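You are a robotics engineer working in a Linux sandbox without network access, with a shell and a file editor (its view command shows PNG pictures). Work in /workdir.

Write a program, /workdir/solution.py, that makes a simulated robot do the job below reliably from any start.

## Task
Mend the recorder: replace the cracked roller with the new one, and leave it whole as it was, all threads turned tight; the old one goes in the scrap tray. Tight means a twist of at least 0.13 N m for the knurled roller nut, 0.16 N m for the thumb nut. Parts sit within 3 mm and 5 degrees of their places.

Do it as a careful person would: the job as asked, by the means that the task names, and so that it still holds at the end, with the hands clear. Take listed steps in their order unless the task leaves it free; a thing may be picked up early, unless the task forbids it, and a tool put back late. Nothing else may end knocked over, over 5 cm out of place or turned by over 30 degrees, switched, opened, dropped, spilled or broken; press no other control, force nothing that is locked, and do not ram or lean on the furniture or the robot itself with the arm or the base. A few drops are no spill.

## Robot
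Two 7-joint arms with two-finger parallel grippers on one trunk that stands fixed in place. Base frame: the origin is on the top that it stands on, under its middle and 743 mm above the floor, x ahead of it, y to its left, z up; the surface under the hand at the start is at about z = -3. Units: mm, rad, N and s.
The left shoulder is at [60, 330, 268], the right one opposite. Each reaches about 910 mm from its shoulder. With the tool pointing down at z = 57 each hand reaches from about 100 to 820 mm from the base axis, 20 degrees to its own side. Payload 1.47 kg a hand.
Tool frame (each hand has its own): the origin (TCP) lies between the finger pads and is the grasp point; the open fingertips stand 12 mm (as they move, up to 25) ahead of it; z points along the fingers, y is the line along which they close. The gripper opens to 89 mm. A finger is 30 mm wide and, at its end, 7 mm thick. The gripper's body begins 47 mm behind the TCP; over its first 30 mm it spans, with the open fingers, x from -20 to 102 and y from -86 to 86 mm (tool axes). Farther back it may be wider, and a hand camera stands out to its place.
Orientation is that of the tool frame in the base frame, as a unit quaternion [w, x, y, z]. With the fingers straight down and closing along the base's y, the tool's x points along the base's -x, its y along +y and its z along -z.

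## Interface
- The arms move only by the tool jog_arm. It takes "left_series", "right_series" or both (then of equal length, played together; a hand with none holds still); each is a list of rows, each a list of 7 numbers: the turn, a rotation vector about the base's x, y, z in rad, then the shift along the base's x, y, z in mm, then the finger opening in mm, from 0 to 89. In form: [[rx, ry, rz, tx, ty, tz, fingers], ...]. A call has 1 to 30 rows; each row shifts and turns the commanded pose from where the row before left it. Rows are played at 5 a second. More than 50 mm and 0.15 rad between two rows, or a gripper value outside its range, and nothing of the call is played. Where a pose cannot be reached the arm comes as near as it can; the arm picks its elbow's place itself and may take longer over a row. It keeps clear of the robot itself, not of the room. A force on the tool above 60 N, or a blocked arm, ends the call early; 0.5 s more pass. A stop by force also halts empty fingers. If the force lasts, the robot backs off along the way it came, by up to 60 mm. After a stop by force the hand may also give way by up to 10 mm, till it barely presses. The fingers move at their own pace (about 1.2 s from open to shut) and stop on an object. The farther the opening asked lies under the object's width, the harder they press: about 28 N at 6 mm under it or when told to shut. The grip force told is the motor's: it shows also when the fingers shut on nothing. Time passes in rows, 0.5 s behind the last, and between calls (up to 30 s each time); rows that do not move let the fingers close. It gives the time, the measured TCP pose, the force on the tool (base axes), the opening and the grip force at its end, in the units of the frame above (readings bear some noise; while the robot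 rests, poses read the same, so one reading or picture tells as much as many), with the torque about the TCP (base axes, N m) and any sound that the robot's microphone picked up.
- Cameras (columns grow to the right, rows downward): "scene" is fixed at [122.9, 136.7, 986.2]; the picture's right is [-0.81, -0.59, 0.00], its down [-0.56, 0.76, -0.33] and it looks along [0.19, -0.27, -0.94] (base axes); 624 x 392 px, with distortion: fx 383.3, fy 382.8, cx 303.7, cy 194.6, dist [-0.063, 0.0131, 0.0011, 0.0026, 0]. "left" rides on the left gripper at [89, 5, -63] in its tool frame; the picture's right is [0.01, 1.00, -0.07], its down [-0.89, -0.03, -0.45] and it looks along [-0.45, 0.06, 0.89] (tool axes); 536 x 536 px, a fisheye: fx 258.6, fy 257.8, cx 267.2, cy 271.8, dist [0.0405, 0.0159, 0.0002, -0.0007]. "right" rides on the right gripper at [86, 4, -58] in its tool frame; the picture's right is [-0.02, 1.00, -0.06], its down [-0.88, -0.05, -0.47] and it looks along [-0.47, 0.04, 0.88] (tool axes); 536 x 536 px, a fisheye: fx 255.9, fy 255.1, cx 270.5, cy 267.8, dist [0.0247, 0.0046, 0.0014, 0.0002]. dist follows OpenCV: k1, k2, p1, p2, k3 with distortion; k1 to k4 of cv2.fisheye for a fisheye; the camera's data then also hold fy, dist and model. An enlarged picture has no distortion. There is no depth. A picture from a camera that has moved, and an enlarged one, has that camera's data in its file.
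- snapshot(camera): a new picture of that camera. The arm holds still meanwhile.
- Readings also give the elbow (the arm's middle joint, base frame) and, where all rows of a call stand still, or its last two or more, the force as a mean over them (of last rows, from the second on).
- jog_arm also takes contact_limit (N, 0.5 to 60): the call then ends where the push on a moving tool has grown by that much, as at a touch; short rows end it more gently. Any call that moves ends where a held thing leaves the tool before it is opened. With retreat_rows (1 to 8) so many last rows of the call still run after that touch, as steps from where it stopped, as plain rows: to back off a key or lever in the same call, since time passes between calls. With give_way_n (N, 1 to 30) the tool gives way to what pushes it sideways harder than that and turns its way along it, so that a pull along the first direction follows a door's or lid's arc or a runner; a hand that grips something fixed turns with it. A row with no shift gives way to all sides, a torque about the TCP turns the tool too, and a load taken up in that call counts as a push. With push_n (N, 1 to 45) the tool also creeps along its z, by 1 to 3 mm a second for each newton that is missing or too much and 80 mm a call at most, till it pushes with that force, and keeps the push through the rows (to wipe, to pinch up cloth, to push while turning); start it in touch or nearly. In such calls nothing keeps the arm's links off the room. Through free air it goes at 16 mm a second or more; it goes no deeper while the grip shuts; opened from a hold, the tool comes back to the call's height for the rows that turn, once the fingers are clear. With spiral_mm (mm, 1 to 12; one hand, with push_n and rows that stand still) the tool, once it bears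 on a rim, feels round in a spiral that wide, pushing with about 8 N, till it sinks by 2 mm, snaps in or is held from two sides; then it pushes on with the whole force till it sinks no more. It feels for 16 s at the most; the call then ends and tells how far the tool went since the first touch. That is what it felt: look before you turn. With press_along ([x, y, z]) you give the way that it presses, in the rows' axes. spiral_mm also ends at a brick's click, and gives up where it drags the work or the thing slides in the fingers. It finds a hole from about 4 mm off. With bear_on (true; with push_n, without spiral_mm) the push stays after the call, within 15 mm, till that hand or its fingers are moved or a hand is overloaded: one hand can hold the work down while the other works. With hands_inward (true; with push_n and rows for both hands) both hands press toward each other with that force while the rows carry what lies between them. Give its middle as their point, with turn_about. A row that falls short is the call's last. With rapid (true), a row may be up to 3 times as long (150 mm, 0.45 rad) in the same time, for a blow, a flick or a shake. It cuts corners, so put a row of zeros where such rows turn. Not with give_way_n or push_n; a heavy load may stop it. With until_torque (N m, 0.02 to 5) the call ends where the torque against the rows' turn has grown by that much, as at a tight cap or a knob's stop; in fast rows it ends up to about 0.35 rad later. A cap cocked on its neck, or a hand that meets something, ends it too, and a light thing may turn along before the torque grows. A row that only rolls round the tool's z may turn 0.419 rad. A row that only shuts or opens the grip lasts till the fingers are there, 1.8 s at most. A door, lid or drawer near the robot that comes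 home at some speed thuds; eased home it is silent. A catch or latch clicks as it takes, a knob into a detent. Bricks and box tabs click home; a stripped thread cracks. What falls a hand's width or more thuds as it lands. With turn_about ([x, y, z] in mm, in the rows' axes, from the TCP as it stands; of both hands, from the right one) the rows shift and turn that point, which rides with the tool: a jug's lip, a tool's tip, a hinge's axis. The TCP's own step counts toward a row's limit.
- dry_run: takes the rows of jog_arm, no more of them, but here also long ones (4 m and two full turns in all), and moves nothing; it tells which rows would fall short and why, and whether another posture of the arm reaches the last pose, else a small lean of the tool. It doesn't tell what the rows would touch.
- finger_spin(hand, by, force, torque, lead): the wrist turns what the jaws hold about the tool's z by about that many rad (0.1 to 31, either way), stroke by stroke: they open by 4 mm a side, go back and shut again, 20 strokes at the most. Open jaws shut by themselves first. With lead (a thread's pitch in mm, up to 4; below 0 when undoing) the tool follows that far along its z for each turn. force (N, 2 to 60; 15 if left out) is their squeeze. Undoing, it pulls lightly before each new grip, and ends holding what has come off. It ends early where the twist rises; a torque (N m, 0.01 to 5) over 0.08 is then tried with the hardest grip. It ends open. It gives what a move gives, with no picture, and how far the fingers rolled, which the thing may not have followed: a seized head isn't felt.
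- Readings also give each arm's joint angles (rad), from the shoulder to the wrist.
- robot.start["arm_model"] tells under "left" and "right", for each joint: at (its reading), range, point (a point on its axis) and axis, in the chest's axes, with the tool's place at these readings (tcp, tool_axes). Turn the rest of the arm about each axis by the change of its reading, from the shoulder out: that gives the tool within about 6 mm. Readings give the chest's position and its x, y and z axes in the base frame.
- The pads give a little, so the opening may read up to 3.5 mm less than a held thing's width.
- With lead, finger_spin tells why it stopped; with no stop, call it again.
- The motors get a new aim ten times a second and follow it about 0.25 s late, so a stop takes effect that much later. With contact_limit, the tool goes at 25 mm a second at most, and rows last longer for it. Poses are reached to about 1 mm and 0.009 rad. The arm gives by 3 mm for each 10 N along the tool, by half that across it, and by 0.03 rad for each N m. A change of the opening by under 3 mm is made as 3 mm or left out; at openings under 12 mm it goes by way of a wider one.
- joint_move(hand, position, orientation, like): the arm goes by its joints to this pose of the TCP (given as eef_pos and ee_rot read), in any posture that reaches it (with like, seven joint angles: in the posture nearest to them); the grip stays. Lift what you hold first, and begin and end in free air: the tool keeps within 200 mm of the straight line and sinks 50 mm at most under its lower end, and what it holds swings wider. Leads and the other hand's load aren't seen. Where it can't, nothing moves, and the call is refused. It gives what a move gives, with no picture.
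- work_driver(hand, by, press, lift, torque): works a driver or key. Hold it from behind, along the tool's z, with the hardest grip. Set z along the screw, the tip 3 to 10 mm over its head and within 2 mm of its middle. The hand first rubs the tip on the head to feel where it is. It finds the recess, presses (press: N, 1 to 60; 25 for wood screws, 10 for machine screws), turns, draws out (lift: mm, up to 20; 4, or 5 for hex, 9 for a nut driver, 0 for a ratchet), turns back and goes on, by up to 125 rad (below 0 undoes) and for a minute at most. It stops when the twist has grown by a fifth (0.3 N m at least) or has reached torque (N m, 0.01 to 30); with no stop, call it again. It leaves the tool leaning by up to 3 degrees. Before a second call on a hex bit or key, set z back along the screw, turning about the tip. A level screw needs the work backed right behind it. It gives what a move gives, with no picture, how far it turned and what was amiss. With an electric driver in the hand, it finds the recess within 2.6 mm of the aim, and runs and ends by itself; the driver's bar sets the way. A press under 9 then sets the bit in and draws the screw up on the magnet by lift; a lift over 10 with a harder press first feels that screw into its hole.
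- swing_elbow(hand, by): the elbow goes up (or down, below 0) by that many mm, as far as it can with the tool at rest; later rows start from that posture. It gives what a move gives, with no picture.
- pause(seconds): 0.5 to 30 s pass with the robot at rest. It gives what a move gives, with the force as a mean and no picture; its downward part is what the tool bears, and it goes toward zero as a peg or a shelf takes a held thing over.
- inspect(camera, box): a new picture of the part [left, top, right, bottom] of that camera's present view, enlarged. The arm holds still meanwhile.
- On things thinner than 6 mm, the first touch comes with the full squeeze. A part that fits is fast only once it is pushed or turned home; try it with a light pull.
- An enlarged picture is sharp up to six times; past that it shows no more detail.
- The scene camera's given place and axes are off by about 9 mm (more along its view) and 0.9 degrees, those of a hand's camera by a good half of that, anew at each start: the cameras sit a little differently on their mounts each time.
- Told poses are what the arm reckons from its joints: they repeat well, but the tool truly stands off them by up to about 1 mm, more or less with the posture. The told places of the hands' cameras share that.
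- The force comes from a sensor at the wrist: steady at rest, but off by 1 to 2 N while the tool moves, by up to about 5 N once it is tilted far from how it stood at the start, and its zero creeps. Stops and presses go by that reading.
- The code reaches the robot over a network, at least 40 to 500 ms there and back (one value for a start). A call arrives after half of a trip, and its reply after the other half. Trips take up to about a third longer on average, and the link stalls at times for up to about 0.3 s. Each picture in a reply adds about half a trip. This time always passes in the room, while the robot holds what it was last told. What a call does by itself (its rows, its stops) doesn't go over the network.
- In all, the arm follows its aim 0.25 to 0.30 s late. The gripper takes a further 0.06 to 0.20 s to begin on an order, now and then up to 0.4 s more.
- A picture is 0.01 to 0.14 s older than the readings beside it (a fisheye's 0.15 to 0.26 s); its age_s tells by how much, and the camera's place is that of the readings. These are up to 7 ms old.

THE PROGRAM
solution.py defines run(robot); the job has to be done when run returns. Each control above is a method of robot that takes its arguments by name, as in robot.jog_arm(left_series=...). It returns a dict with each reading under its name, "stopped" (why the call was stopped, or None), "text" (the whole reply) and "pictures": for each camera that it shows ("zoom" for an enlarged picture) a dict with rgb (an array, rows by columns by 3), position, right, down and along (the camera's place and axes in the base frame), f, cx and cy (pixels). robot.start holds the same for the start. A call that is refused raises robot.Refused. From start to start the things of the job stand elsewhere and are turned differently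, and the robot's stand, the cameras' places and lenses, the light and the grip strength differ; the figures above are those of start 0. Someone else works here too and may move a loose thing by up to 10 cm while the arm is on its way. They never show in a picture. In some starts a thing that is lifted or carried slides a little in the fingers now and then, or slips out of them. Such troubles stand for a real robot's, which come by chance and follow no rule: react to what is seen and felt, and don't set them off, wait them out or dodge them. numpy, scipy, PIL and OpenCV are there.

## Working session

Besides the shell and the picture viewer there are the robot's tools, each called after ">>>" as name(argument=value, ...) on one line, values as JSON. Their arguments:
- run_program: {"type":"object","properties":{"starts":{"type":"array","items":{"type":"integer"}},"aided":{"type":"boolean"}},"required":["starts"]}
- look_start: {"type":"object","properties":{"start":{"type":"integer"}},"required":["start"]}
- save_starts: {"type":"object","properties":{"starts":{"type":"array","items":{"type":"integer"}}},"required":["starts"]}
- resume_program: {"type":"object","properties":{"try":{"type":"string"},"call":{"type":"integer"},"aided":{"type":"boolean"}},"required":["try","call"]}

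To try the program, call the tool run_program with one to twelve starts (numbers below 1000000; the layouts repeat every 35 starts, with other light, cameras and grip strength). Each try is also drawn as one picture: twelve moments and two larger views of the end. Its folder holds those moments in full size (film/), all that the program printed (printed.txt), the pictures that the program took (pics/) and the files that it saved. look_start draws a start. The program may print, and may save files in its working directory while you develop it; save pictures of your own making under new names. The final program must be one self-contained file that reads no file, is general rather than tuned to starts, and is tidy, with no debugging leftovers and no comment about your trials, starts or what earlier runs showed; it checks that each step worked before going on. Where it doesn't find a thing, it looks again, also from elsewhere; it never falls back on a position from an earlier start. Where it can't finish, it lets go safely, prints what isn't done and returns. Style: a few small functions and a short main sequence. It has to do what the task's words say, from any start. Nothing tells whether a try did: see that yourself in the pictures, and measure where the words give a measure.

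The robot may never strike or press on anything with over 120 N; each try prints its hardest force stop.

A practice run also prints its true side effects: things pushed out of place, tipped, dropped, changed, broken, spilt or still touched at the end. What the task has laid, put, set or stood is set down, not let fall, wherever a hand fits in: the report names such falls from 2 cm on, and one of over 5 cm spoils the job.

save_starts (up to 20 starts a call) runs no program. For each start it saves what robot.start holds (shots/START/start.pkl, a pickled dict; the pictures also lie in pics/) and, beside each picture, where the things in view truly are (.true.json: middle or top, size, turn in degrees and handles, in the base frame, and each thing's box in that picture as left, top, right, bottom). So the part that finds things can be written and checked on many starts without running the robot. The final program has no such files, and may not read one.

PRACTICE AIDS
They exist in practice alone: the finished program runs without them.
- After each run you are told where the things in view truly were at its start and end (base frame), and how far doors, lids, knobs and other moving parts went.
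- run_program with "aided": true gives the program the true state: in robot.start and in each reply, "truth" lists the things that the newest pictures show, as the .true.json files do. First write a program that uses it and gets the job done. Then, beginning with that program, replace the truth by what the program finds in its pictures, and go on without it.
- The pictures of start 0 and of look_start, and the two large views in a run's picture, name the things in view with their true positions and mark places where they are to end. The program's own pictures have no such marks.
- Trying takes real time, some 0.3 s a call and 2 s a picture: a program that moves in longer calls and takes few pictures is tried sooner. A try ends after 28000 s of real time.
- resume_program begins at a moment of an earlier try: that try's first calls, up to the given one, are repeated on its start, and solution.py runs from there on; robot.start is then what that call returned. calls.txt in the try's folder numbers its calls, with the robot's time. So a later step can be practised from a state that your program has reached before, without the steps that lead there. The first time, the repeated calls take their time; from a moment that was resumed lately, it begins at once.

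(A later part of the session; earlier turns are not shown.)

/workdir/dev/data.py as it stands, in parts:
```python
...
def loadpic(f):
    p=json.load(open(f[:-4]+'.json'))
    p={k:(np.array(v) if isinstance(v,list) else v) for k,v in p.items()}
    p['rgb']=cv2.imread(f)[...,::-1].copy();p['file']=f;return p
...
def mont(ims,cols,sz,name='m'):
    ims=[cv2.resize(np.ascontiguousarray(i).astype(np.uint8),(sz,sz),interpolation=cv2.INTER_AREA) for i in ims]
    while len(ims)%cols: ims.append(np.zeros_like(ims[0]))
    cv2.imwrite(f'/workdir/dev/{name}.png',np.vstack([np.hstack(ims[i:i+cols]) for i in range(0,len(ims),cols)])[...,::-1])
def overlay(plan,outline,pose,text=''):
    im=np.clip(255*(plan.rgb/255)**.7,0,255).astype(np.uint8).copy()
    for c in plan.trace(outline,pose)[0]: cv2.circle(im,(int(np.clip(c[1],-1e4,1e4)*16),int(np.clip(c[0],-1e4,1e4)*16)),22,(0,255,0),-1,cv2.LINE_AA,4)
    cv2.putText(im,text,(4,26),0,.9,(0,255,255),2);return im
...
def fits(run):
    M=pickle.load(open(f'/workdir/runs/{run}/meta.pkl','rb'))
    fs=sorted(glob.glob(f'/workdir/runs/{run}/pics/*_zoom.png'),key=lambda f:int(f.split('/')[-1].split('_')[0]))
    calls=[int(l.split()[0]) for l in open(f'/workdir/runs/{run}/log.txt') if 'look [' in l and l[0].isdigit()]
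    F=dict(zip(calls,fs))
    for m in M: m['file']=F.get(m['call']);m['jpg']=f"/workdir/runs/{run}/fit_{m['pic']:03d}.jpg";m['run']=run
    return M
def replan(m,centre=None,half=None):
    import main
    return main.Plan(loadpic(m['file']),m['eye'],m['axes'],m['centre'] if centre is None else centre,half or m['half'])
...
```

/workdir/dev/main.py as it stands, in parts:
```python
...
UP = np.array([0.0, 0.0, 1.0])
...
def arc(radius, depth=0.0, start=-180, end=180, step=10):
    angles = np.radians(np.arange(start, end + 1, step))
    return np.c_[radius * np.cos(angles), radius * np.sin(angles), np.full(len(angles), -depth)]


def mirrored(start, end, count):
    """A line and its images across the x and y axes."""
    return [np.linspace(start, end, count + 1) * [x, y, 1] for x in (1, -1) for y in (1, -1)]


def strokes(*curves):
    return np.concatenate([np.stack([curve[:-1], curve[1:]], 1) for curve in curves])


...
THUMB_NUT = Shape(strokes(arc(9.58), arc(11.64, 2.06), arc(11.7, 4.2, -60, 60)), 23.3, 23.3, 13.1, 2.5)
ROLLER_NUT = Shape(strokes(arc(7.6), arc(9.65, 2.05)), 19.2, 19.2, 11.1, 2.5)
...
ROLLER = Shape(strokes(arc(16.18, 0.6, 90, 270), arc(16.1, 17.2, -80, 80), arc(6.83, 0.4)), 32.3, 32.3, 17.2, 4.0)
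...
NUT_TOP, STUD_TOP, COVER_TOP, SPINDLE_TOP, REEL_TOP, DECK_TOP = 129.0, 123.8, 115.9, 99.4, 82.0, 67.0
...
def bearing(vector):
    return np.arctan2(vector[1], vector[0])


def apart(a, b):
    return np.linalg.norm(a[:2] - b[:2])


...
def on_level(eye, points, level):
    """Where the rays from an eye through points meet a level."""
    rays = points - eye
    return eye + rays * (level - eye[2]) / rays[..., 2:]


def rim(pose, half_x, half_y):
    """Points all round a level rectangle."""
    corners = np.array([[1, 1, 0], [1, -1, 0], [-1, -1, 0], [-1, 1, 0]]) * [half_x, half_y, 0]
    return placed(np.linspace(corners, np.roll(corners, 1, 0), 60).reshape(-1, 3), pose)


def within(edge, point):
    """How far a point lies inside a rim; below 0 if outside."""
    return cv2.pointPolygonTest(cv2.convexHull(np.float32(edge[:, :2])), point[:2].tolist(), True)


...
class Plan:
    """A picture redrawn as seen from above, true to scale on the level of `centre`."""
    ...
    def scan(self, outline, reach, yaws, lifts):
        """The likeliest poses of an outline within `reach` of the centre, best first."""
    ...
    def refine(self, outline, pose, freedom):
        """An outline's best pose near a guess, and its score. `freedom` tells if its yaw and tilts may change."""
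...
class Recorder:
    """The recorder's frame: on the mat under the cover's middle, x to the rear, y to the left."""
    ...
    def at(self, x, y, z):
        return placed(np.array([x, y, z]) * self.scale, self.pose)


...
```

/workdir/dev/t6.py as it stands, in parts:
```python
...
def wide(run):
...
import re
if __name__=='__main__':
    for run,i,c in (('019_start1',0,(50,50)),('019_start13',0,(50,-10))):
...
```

View /workdir/dev/m.png

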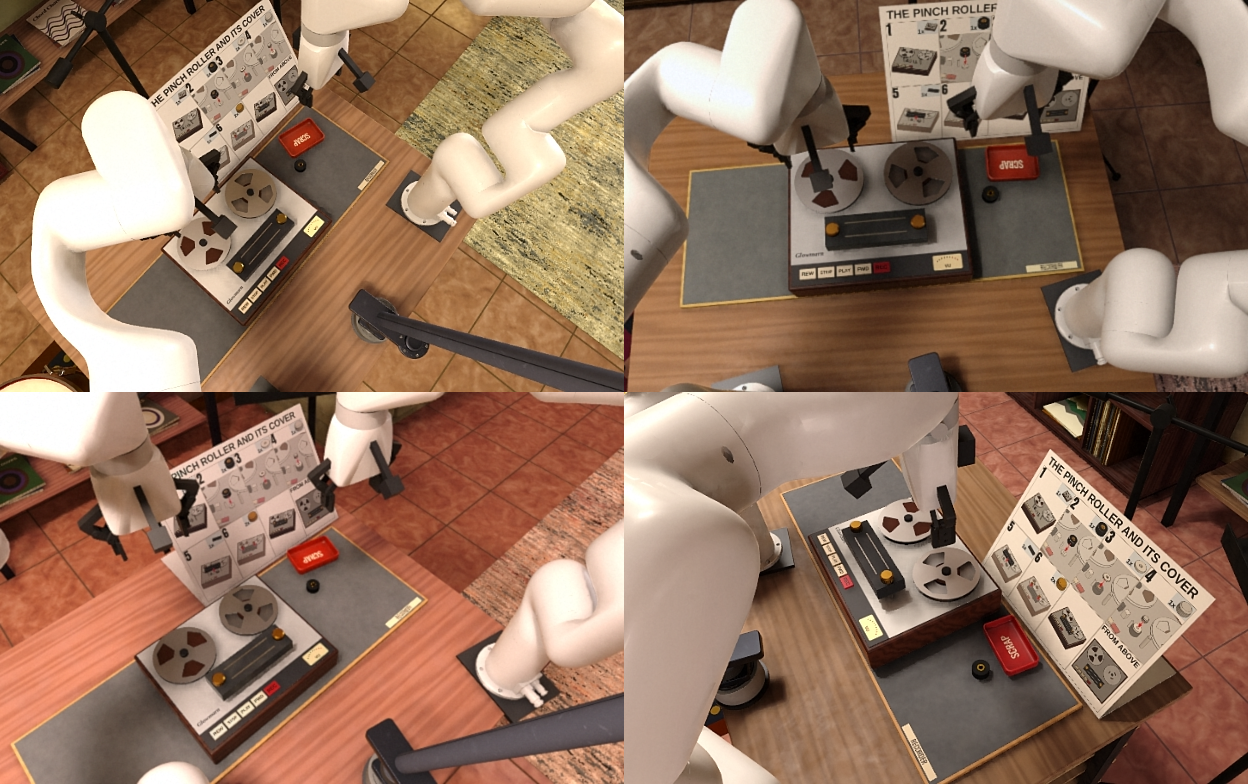

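```bash
cd /workdir/dev && cp main.py main_v3.py && cat > t8.py <<'E'
import numpy as np,cv2
from main import *
P=lambda x,y,z:np.r_[x,y,z,0,0,0.]
fix=[arc(r,step=min(60,240//r))+[x,y,z] for r,x,y,z in ((65,112,81,80),(65,112,-81,80),(9,112,81,90),(9,112,-81,90),(5,0,72.5,124),(5,0,-72.5,124),(4,0,-11,93),(3,0,-30,99))]+[rim(P(3,33,87),8,20)[::4],rim(P(-59,61,76),10,79)[::2]]
cover=[rim(P(0,0,116),27,86)[::2]]
def room(things,x,y,w,spare,shifts,mar=9):
    t=np.vstack(things)-[x,y,67+spare];t=t[np.hypot(t[:,0],t[:,1])<130];half=(w+mar)/2
    if np.hypot(t[:,0],t[:,1])[t[:,2]<40].min()<w/2: return np.nan
    tiers=((-1,-15,15,half+8),(10,-15,15,half+13),(25,-17,17,half+20),(44,-20,20,half+35))
    a=np.radians(np.arange(0,180,10))[:,None];X=t[:,0]*np.cos(a)+t[:,1]*np.sin(a);Y=-t[:,0]*np.sin(a)+t[:,1]*np.cos(a)
    return max(np.min([np.maximum(np.maximum(b-X-s,X+s-f),abs(Y)-sd)[:,t[:,2]>h].min(1,initial=10) for h,b,f,sd in tiers],0).max() for s in shifts)
ims=[]
for name,things,w,sp in (('thumb+cover',fix+cover,23.3,2.5),('thumb',fix,23.3,2.5),('knurl',fix,19.2,2.5),('washer',fix,27.3,1.2),('roller',fix,32.3,4)):
  row=[]
  for shifts in ((0,),(0,-6,6,-11,11)):
    M=np.array([[np.nan if min(np.hypot(x-112,abs(y)-81),99)<65 else room(things,x,y,w,sp,shifts) for y in range(-150,151,4)] for x in range(-40,131,4)])
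    print(name,len(shifts),'%.2f'%((M>0.5).sum()/np.isfinite(M).sum()))
    row.append(np.where(np.isnan(M)[...,None],[0,0,0],np.where((M>0.5)[...,None],[0,200,0],np.where((M>-2)[...,None],[0,200,255],[0,0,255]))).astype(np.uint8))
  ims.append(np.vstack(row))
cv2.imwrite('m.png',cv2.resize(np.hstack(ims),None,fx=3.5,fy=3.5,interpolation=cv2.INTER_NEAREST))
E
python3 t8.py
```

```text
thumb+cover 1 0.52
thumb+cover 5 0.72
thumb 1 0.72
thumb 5 0.92
knurl 1 0.68
knurl 5 0.92
washer 1 0.75
washer 5 0.92
roller 1 0.81
roller 5 0.93
```

View /workdir/dev/m.png

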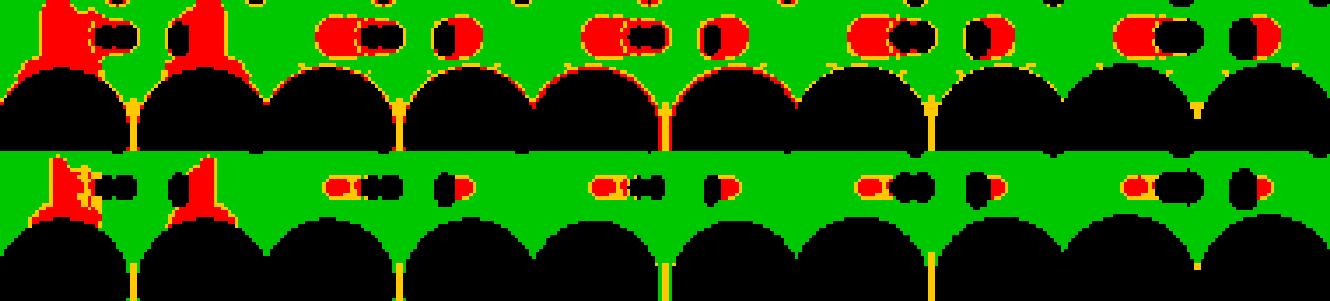

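```bash
cd /workdir/dev && sed -i 's/\[::4\]/[::5]/; s/\[::2\]/[::3]/g' t8.py && python3 t8.py
```

```text
thumb+cover 1 0.29
thumb+cover 5 0.41
thumb 1 0.65
thumb 5 0.91
knurl 1 0.62
knurl 5 0.91
washer 1 0.71
washer 5 0.91
roller 1 0.77
roller 5 0.92
```

View /workdir/dev/m.png

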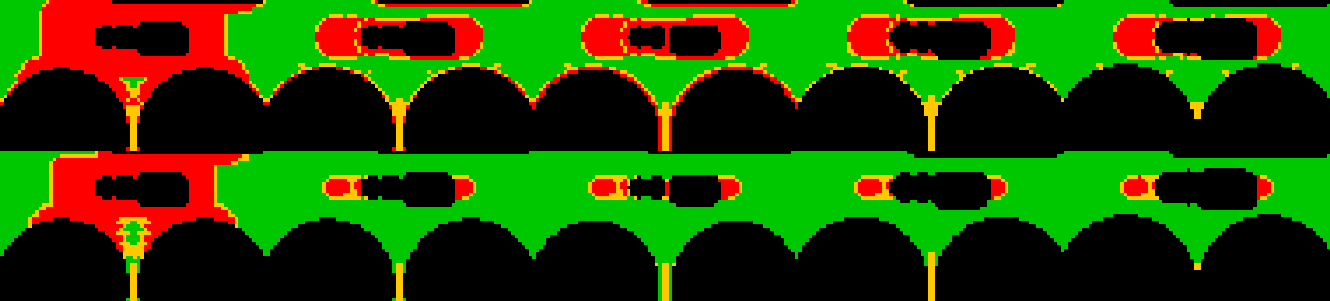

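```bash
cd /workdir/dev && cat > t9.py <<'E'
from t6 import *
ims=[]
for run,q in (('019_start4',(200,254,13)),('019_start1',(51,-11,77)),('019_start14',(0,97,79)),('019_start16',(17,97,80)),('019_start5',(80,144,76)),('019_start9',(22,-208,17)),('019_start10',(-34,-188,16))):
    p,k=drops.cal(run);c=Recorder(p[:3]+UP*COVER_TOP*k,p[3],k).at(*q)
    ms=[m for m in fits(run)[-70:] if apart(on_level(m['eye'],m['centre'],c[2]),c)<10]
    ms=sorted(ms,key=lambda m:m['eye'][2])
    print(run,[(round(m['score'],2),int(m['eye'][2])) for m in ms][:6])
    for m in ms[:1]+ms[-1:]: ims.append(cv2.imread(m['jpg'])[...,::-1])
    if not ms:
        w=min(wide(run)[-14:],key=lambda w:apart(w['eye'],c));ims.append(np.clip(255*(Plan(loadpic(w['file']),w['eye'],w['axes'],c,30).rgb/255)**.7,0,255))
mont(ims,6,250)
E
python3 t9.py
```

```text
019_start4 [(np.float64(0.41), 127), (np.float64(0.34), 328), (np.float64(0.42), 328), (np.float64(0.4), 328), (np.float64(0.4), 328), (np.float64(0.34), 329)]
019_start1 [(np.float64(0.36), 327), (np.float64(0.49), 327), (np.float64(0.52), 328), (np.float64(0.43), 328), (np.float64(0.36), 328), (np.float64(0.39), 328)]
019_start14 [(np.float64(0.38), 324), (np.float64(0.21), 324), (np.float64(0.29), 324), (np.float64(0.37), 324), (np.float64(0.46), 324), (np.float64(0.45), 324)]
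019_start16 [(np.float64(0.37), 333), (np.float64(0.36), 333), (np.float64(0.37), 333), (np.float64(0.33), 334), (np.float64(0.32), 334), (np.float64(0.31), 334)]
019_start5 [(np.float64(0.25), 337), (np.float64(0.23), 338), (np.float64(0.28), 338), (np.float64(0.26), 338)]
019_start9 [(np.float64(0.21), 322), (np.float64(0.22), 322), (np.float64(0.27), 322), (np.float64(0.27), 322), (np.float64(0.2), 322), (np.float64(0.22), 323)]
019_start10 [(np.float64(0.25), 316), (np.float64(0.23), 316), (np.float64(0.26), 316), (np.float64(0.25), 317), (np.float64(0.24), 318)]
```

View /workdir/dev/m.png

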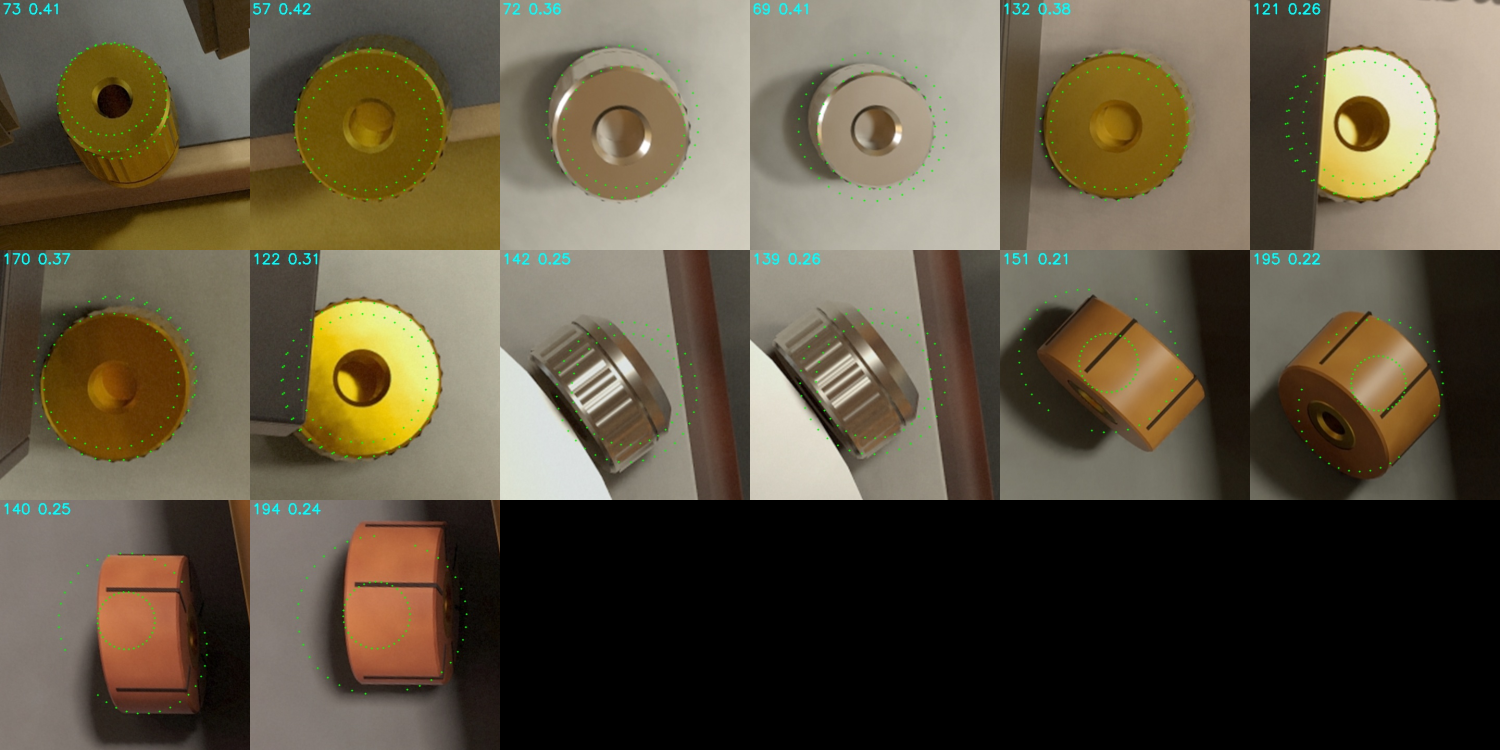

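```bash
cd /workdir/dev && cat > t10.py <<'E'
from t6 import *
import time
np.set_printoptions(precision=1,suppress=True)
def side(w,h,*rings):
    r=w/2
    return strokes(*[arc(q,0,10,170)[:,[0,2,1]]+[0,h/2-d,-r] for q,d in rings],*mirrored([r,0,-r],[r,h/3,-r],3))
O=dict(thumb=[THUMB_NUT.outline,strokes(arc(11.4),arc(4.1,step=15)),side(23.3,13.1,(9.6,0),(11.6,2.1),(11.7,4.2),(11.5,13.1))],
 knurl=[ROLLER_NUT.outline,strokes(arc(9.4),arc(4.1,step=15)),side(19.2,11.1,(7.6,0),(9.6,2.1),(9.7,4.2),(9.5,11.1))],
 roller=[ROLLER.outline,None,side(32.3,17.2,(16,0.3),(16,16.9))])
C=(('019_start4',(200,254,13),'thumb'),('019_start1',(51,-11,77),'knurl'),('019_start14',(0,97,79),'thumb'),('019_start16',(17,97,80),'thumb'),('019_start5',(80,144,86),'knurl'),('019_start9',(22,-208,33),'roller'),('019_start10',(-34,-188,32),'roller'))
if __name__=='__main__':
  ims=[]
  for run,q,kind in C:
    p,k=drops.cal(run);R=Recorder(p[:3]+UP*COVER_TOP*k,p[3],k);c=R.at(*q)
    ws=sorted(wide(run)[-14:],key=lambda w:apart(w['eye'],c))
    for w in (ws[0],ws[3]):
      near=np.r_[w['eye'][:2],p[2]+20];pl=Plan(loadpic(w['file']),w['eye'],w['axes'],near,160);out=[]
      for i,o in enumerate(O[kind]):
        if o is None: continue
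        t=time.time();G=[]
        for g in pl.scan(o*k,130,[0] if i<2 else np.radians(range(0,360,10)),np.array([-5,60,75,110])*k):
            if (within(R.case,g)>0)==(g[2]>near[2]+20) and all(apart(g,h)>10 for h in G): G.append(g)
            if len(G)>12: break
        out.append(([j for j,g in enumerate(G) if apart(on_level(w['eye'],g[:3],c[2]),c)<8],len(G),round(time.time()-t,1)))
      print(run,'off %.0f'%apart(w['eye'],c),out)
    ms=[m for m in fits(run)[-70:] if apart(on_level(m['eye'],m['centre'],c[2]),c)<10 and m['eye'][2]>200]
    m=min(ms,key=lambda m:apart(m['eye'],c));pl=replan(m,c,28);res=[]
    for i,o in enumerate(O[kind]):
        if o is None: continue
        G=pl.scan(o*k,8,[bearing(m['eye']-c)] if i<2 else np.radians(range(0,360,6)),(-8,0,8))
        if G: res.append((*pl.refine(o*k,G[0],(i==2,0,0)),i))
    print('   ',[(i,round(float(s),2),(P[:3]-c).round(1).tolist()) for P,s,i in res]);P,s,i=max(res,key=lambda r:r[1]);ims.append(overlay(pl,O[kind][i]*k,P,'%d %.2f'%(i,s)))
  mont(ims,4,330)
E
python3 t10.py
```

```text
019_start4 off 71 [([1], 13, 0.1), ([0], 13, 0.1), ([], 13, 1.3)]
019_start4 off 135 [([2], 13, 0.0), ([0], 13, 0.0), ([], 13, 1.3)]
    [(0, 0.45, [2.2, 0.8, -3.6]), (1, 0.77, [-0.5, -1.2, 8.1]), (2, 0.15, [-7.4, 4.8, 8.4])]
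019_start1 off 38 [([], 13, 0.0), ([], 13, 0.0), ([], 13, 1.2)]
019_start1 off 90 [([2, 3], 13, 0.0), ([0, 2], 13, 0.0), ([], 13, 1.3)]
    [(0, 0.29, [0.4, -1.0, 3.7]), (1, 0.65, [-1.0, -2.7, 8.8]), (2, 0.23, [3.5, 8.0, 0.9])]
019_start14 off 42 [([1], 13, 0.0), ([0], 13, 0.0), ([], 13, 1.2)]
019_start14 off 45 [([0], 13, 0.0), ([0], 13, 0.0), ([], 13, 1.3)]
    [(0, 0.25, [-0.8, 1.8, -8.7]), (1, 0.63, [-0.5, 0.7, -4.3]), (2, 0.24, [-2.3, 6.0, -6.7])]
019_start16 off 37 [([1], 13, 0.0), ([0, 7], 13, 0.0), ([], 13, 1.3)]
019_start16 off 51 [([0], 13, 0.0), ([0, 1], 13, 0.0), ([], 13, 1.3)]
    [(0, 0.32, [-0.5, 0.4, -5.0]), (1, 0.62, [0.1, -0.4, -0.8]), (2, 0.26, [-2.9, 3.8, -8.5])]
019_start5 off 22 [([5], 13, 0.1), ([7], 13, 0.1), ([], 13, 1.4)]
019_start5 off 50 [([3, 11], 13, 0.1), ([4], 13, 0.1), ([], 13, 1.3)]
    [(0, 0.24, [-1.2, 2.4, -8.3]), (1, 0.3, [1.4, 0.1, -17.1]), (2, 0.6, [-0.8, 0.7, -11.9])]
019_start9 off 33 [([], 13, 0.0), ([1], 13, 1.3)]
019_start9 off 81 [([0], 12, 0.0), ([], 13, 1.3)]
    [(0, 0.19, [-7.2, -3.9, -1.1]), (2, 0.74, [-0.5, 0.5, -1.7])]
019_start10 off 54 [([1], 13, 0.0), ([9], 13, 1.3)]
019_start10 off 123 [([4], 13, 0.0), ([10], 13, 1.3)]
    [(0, 0.23, [5.0, -0.1, 12.0]), (2, 0.73, [1.2, -0.8, 0.4])]
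```

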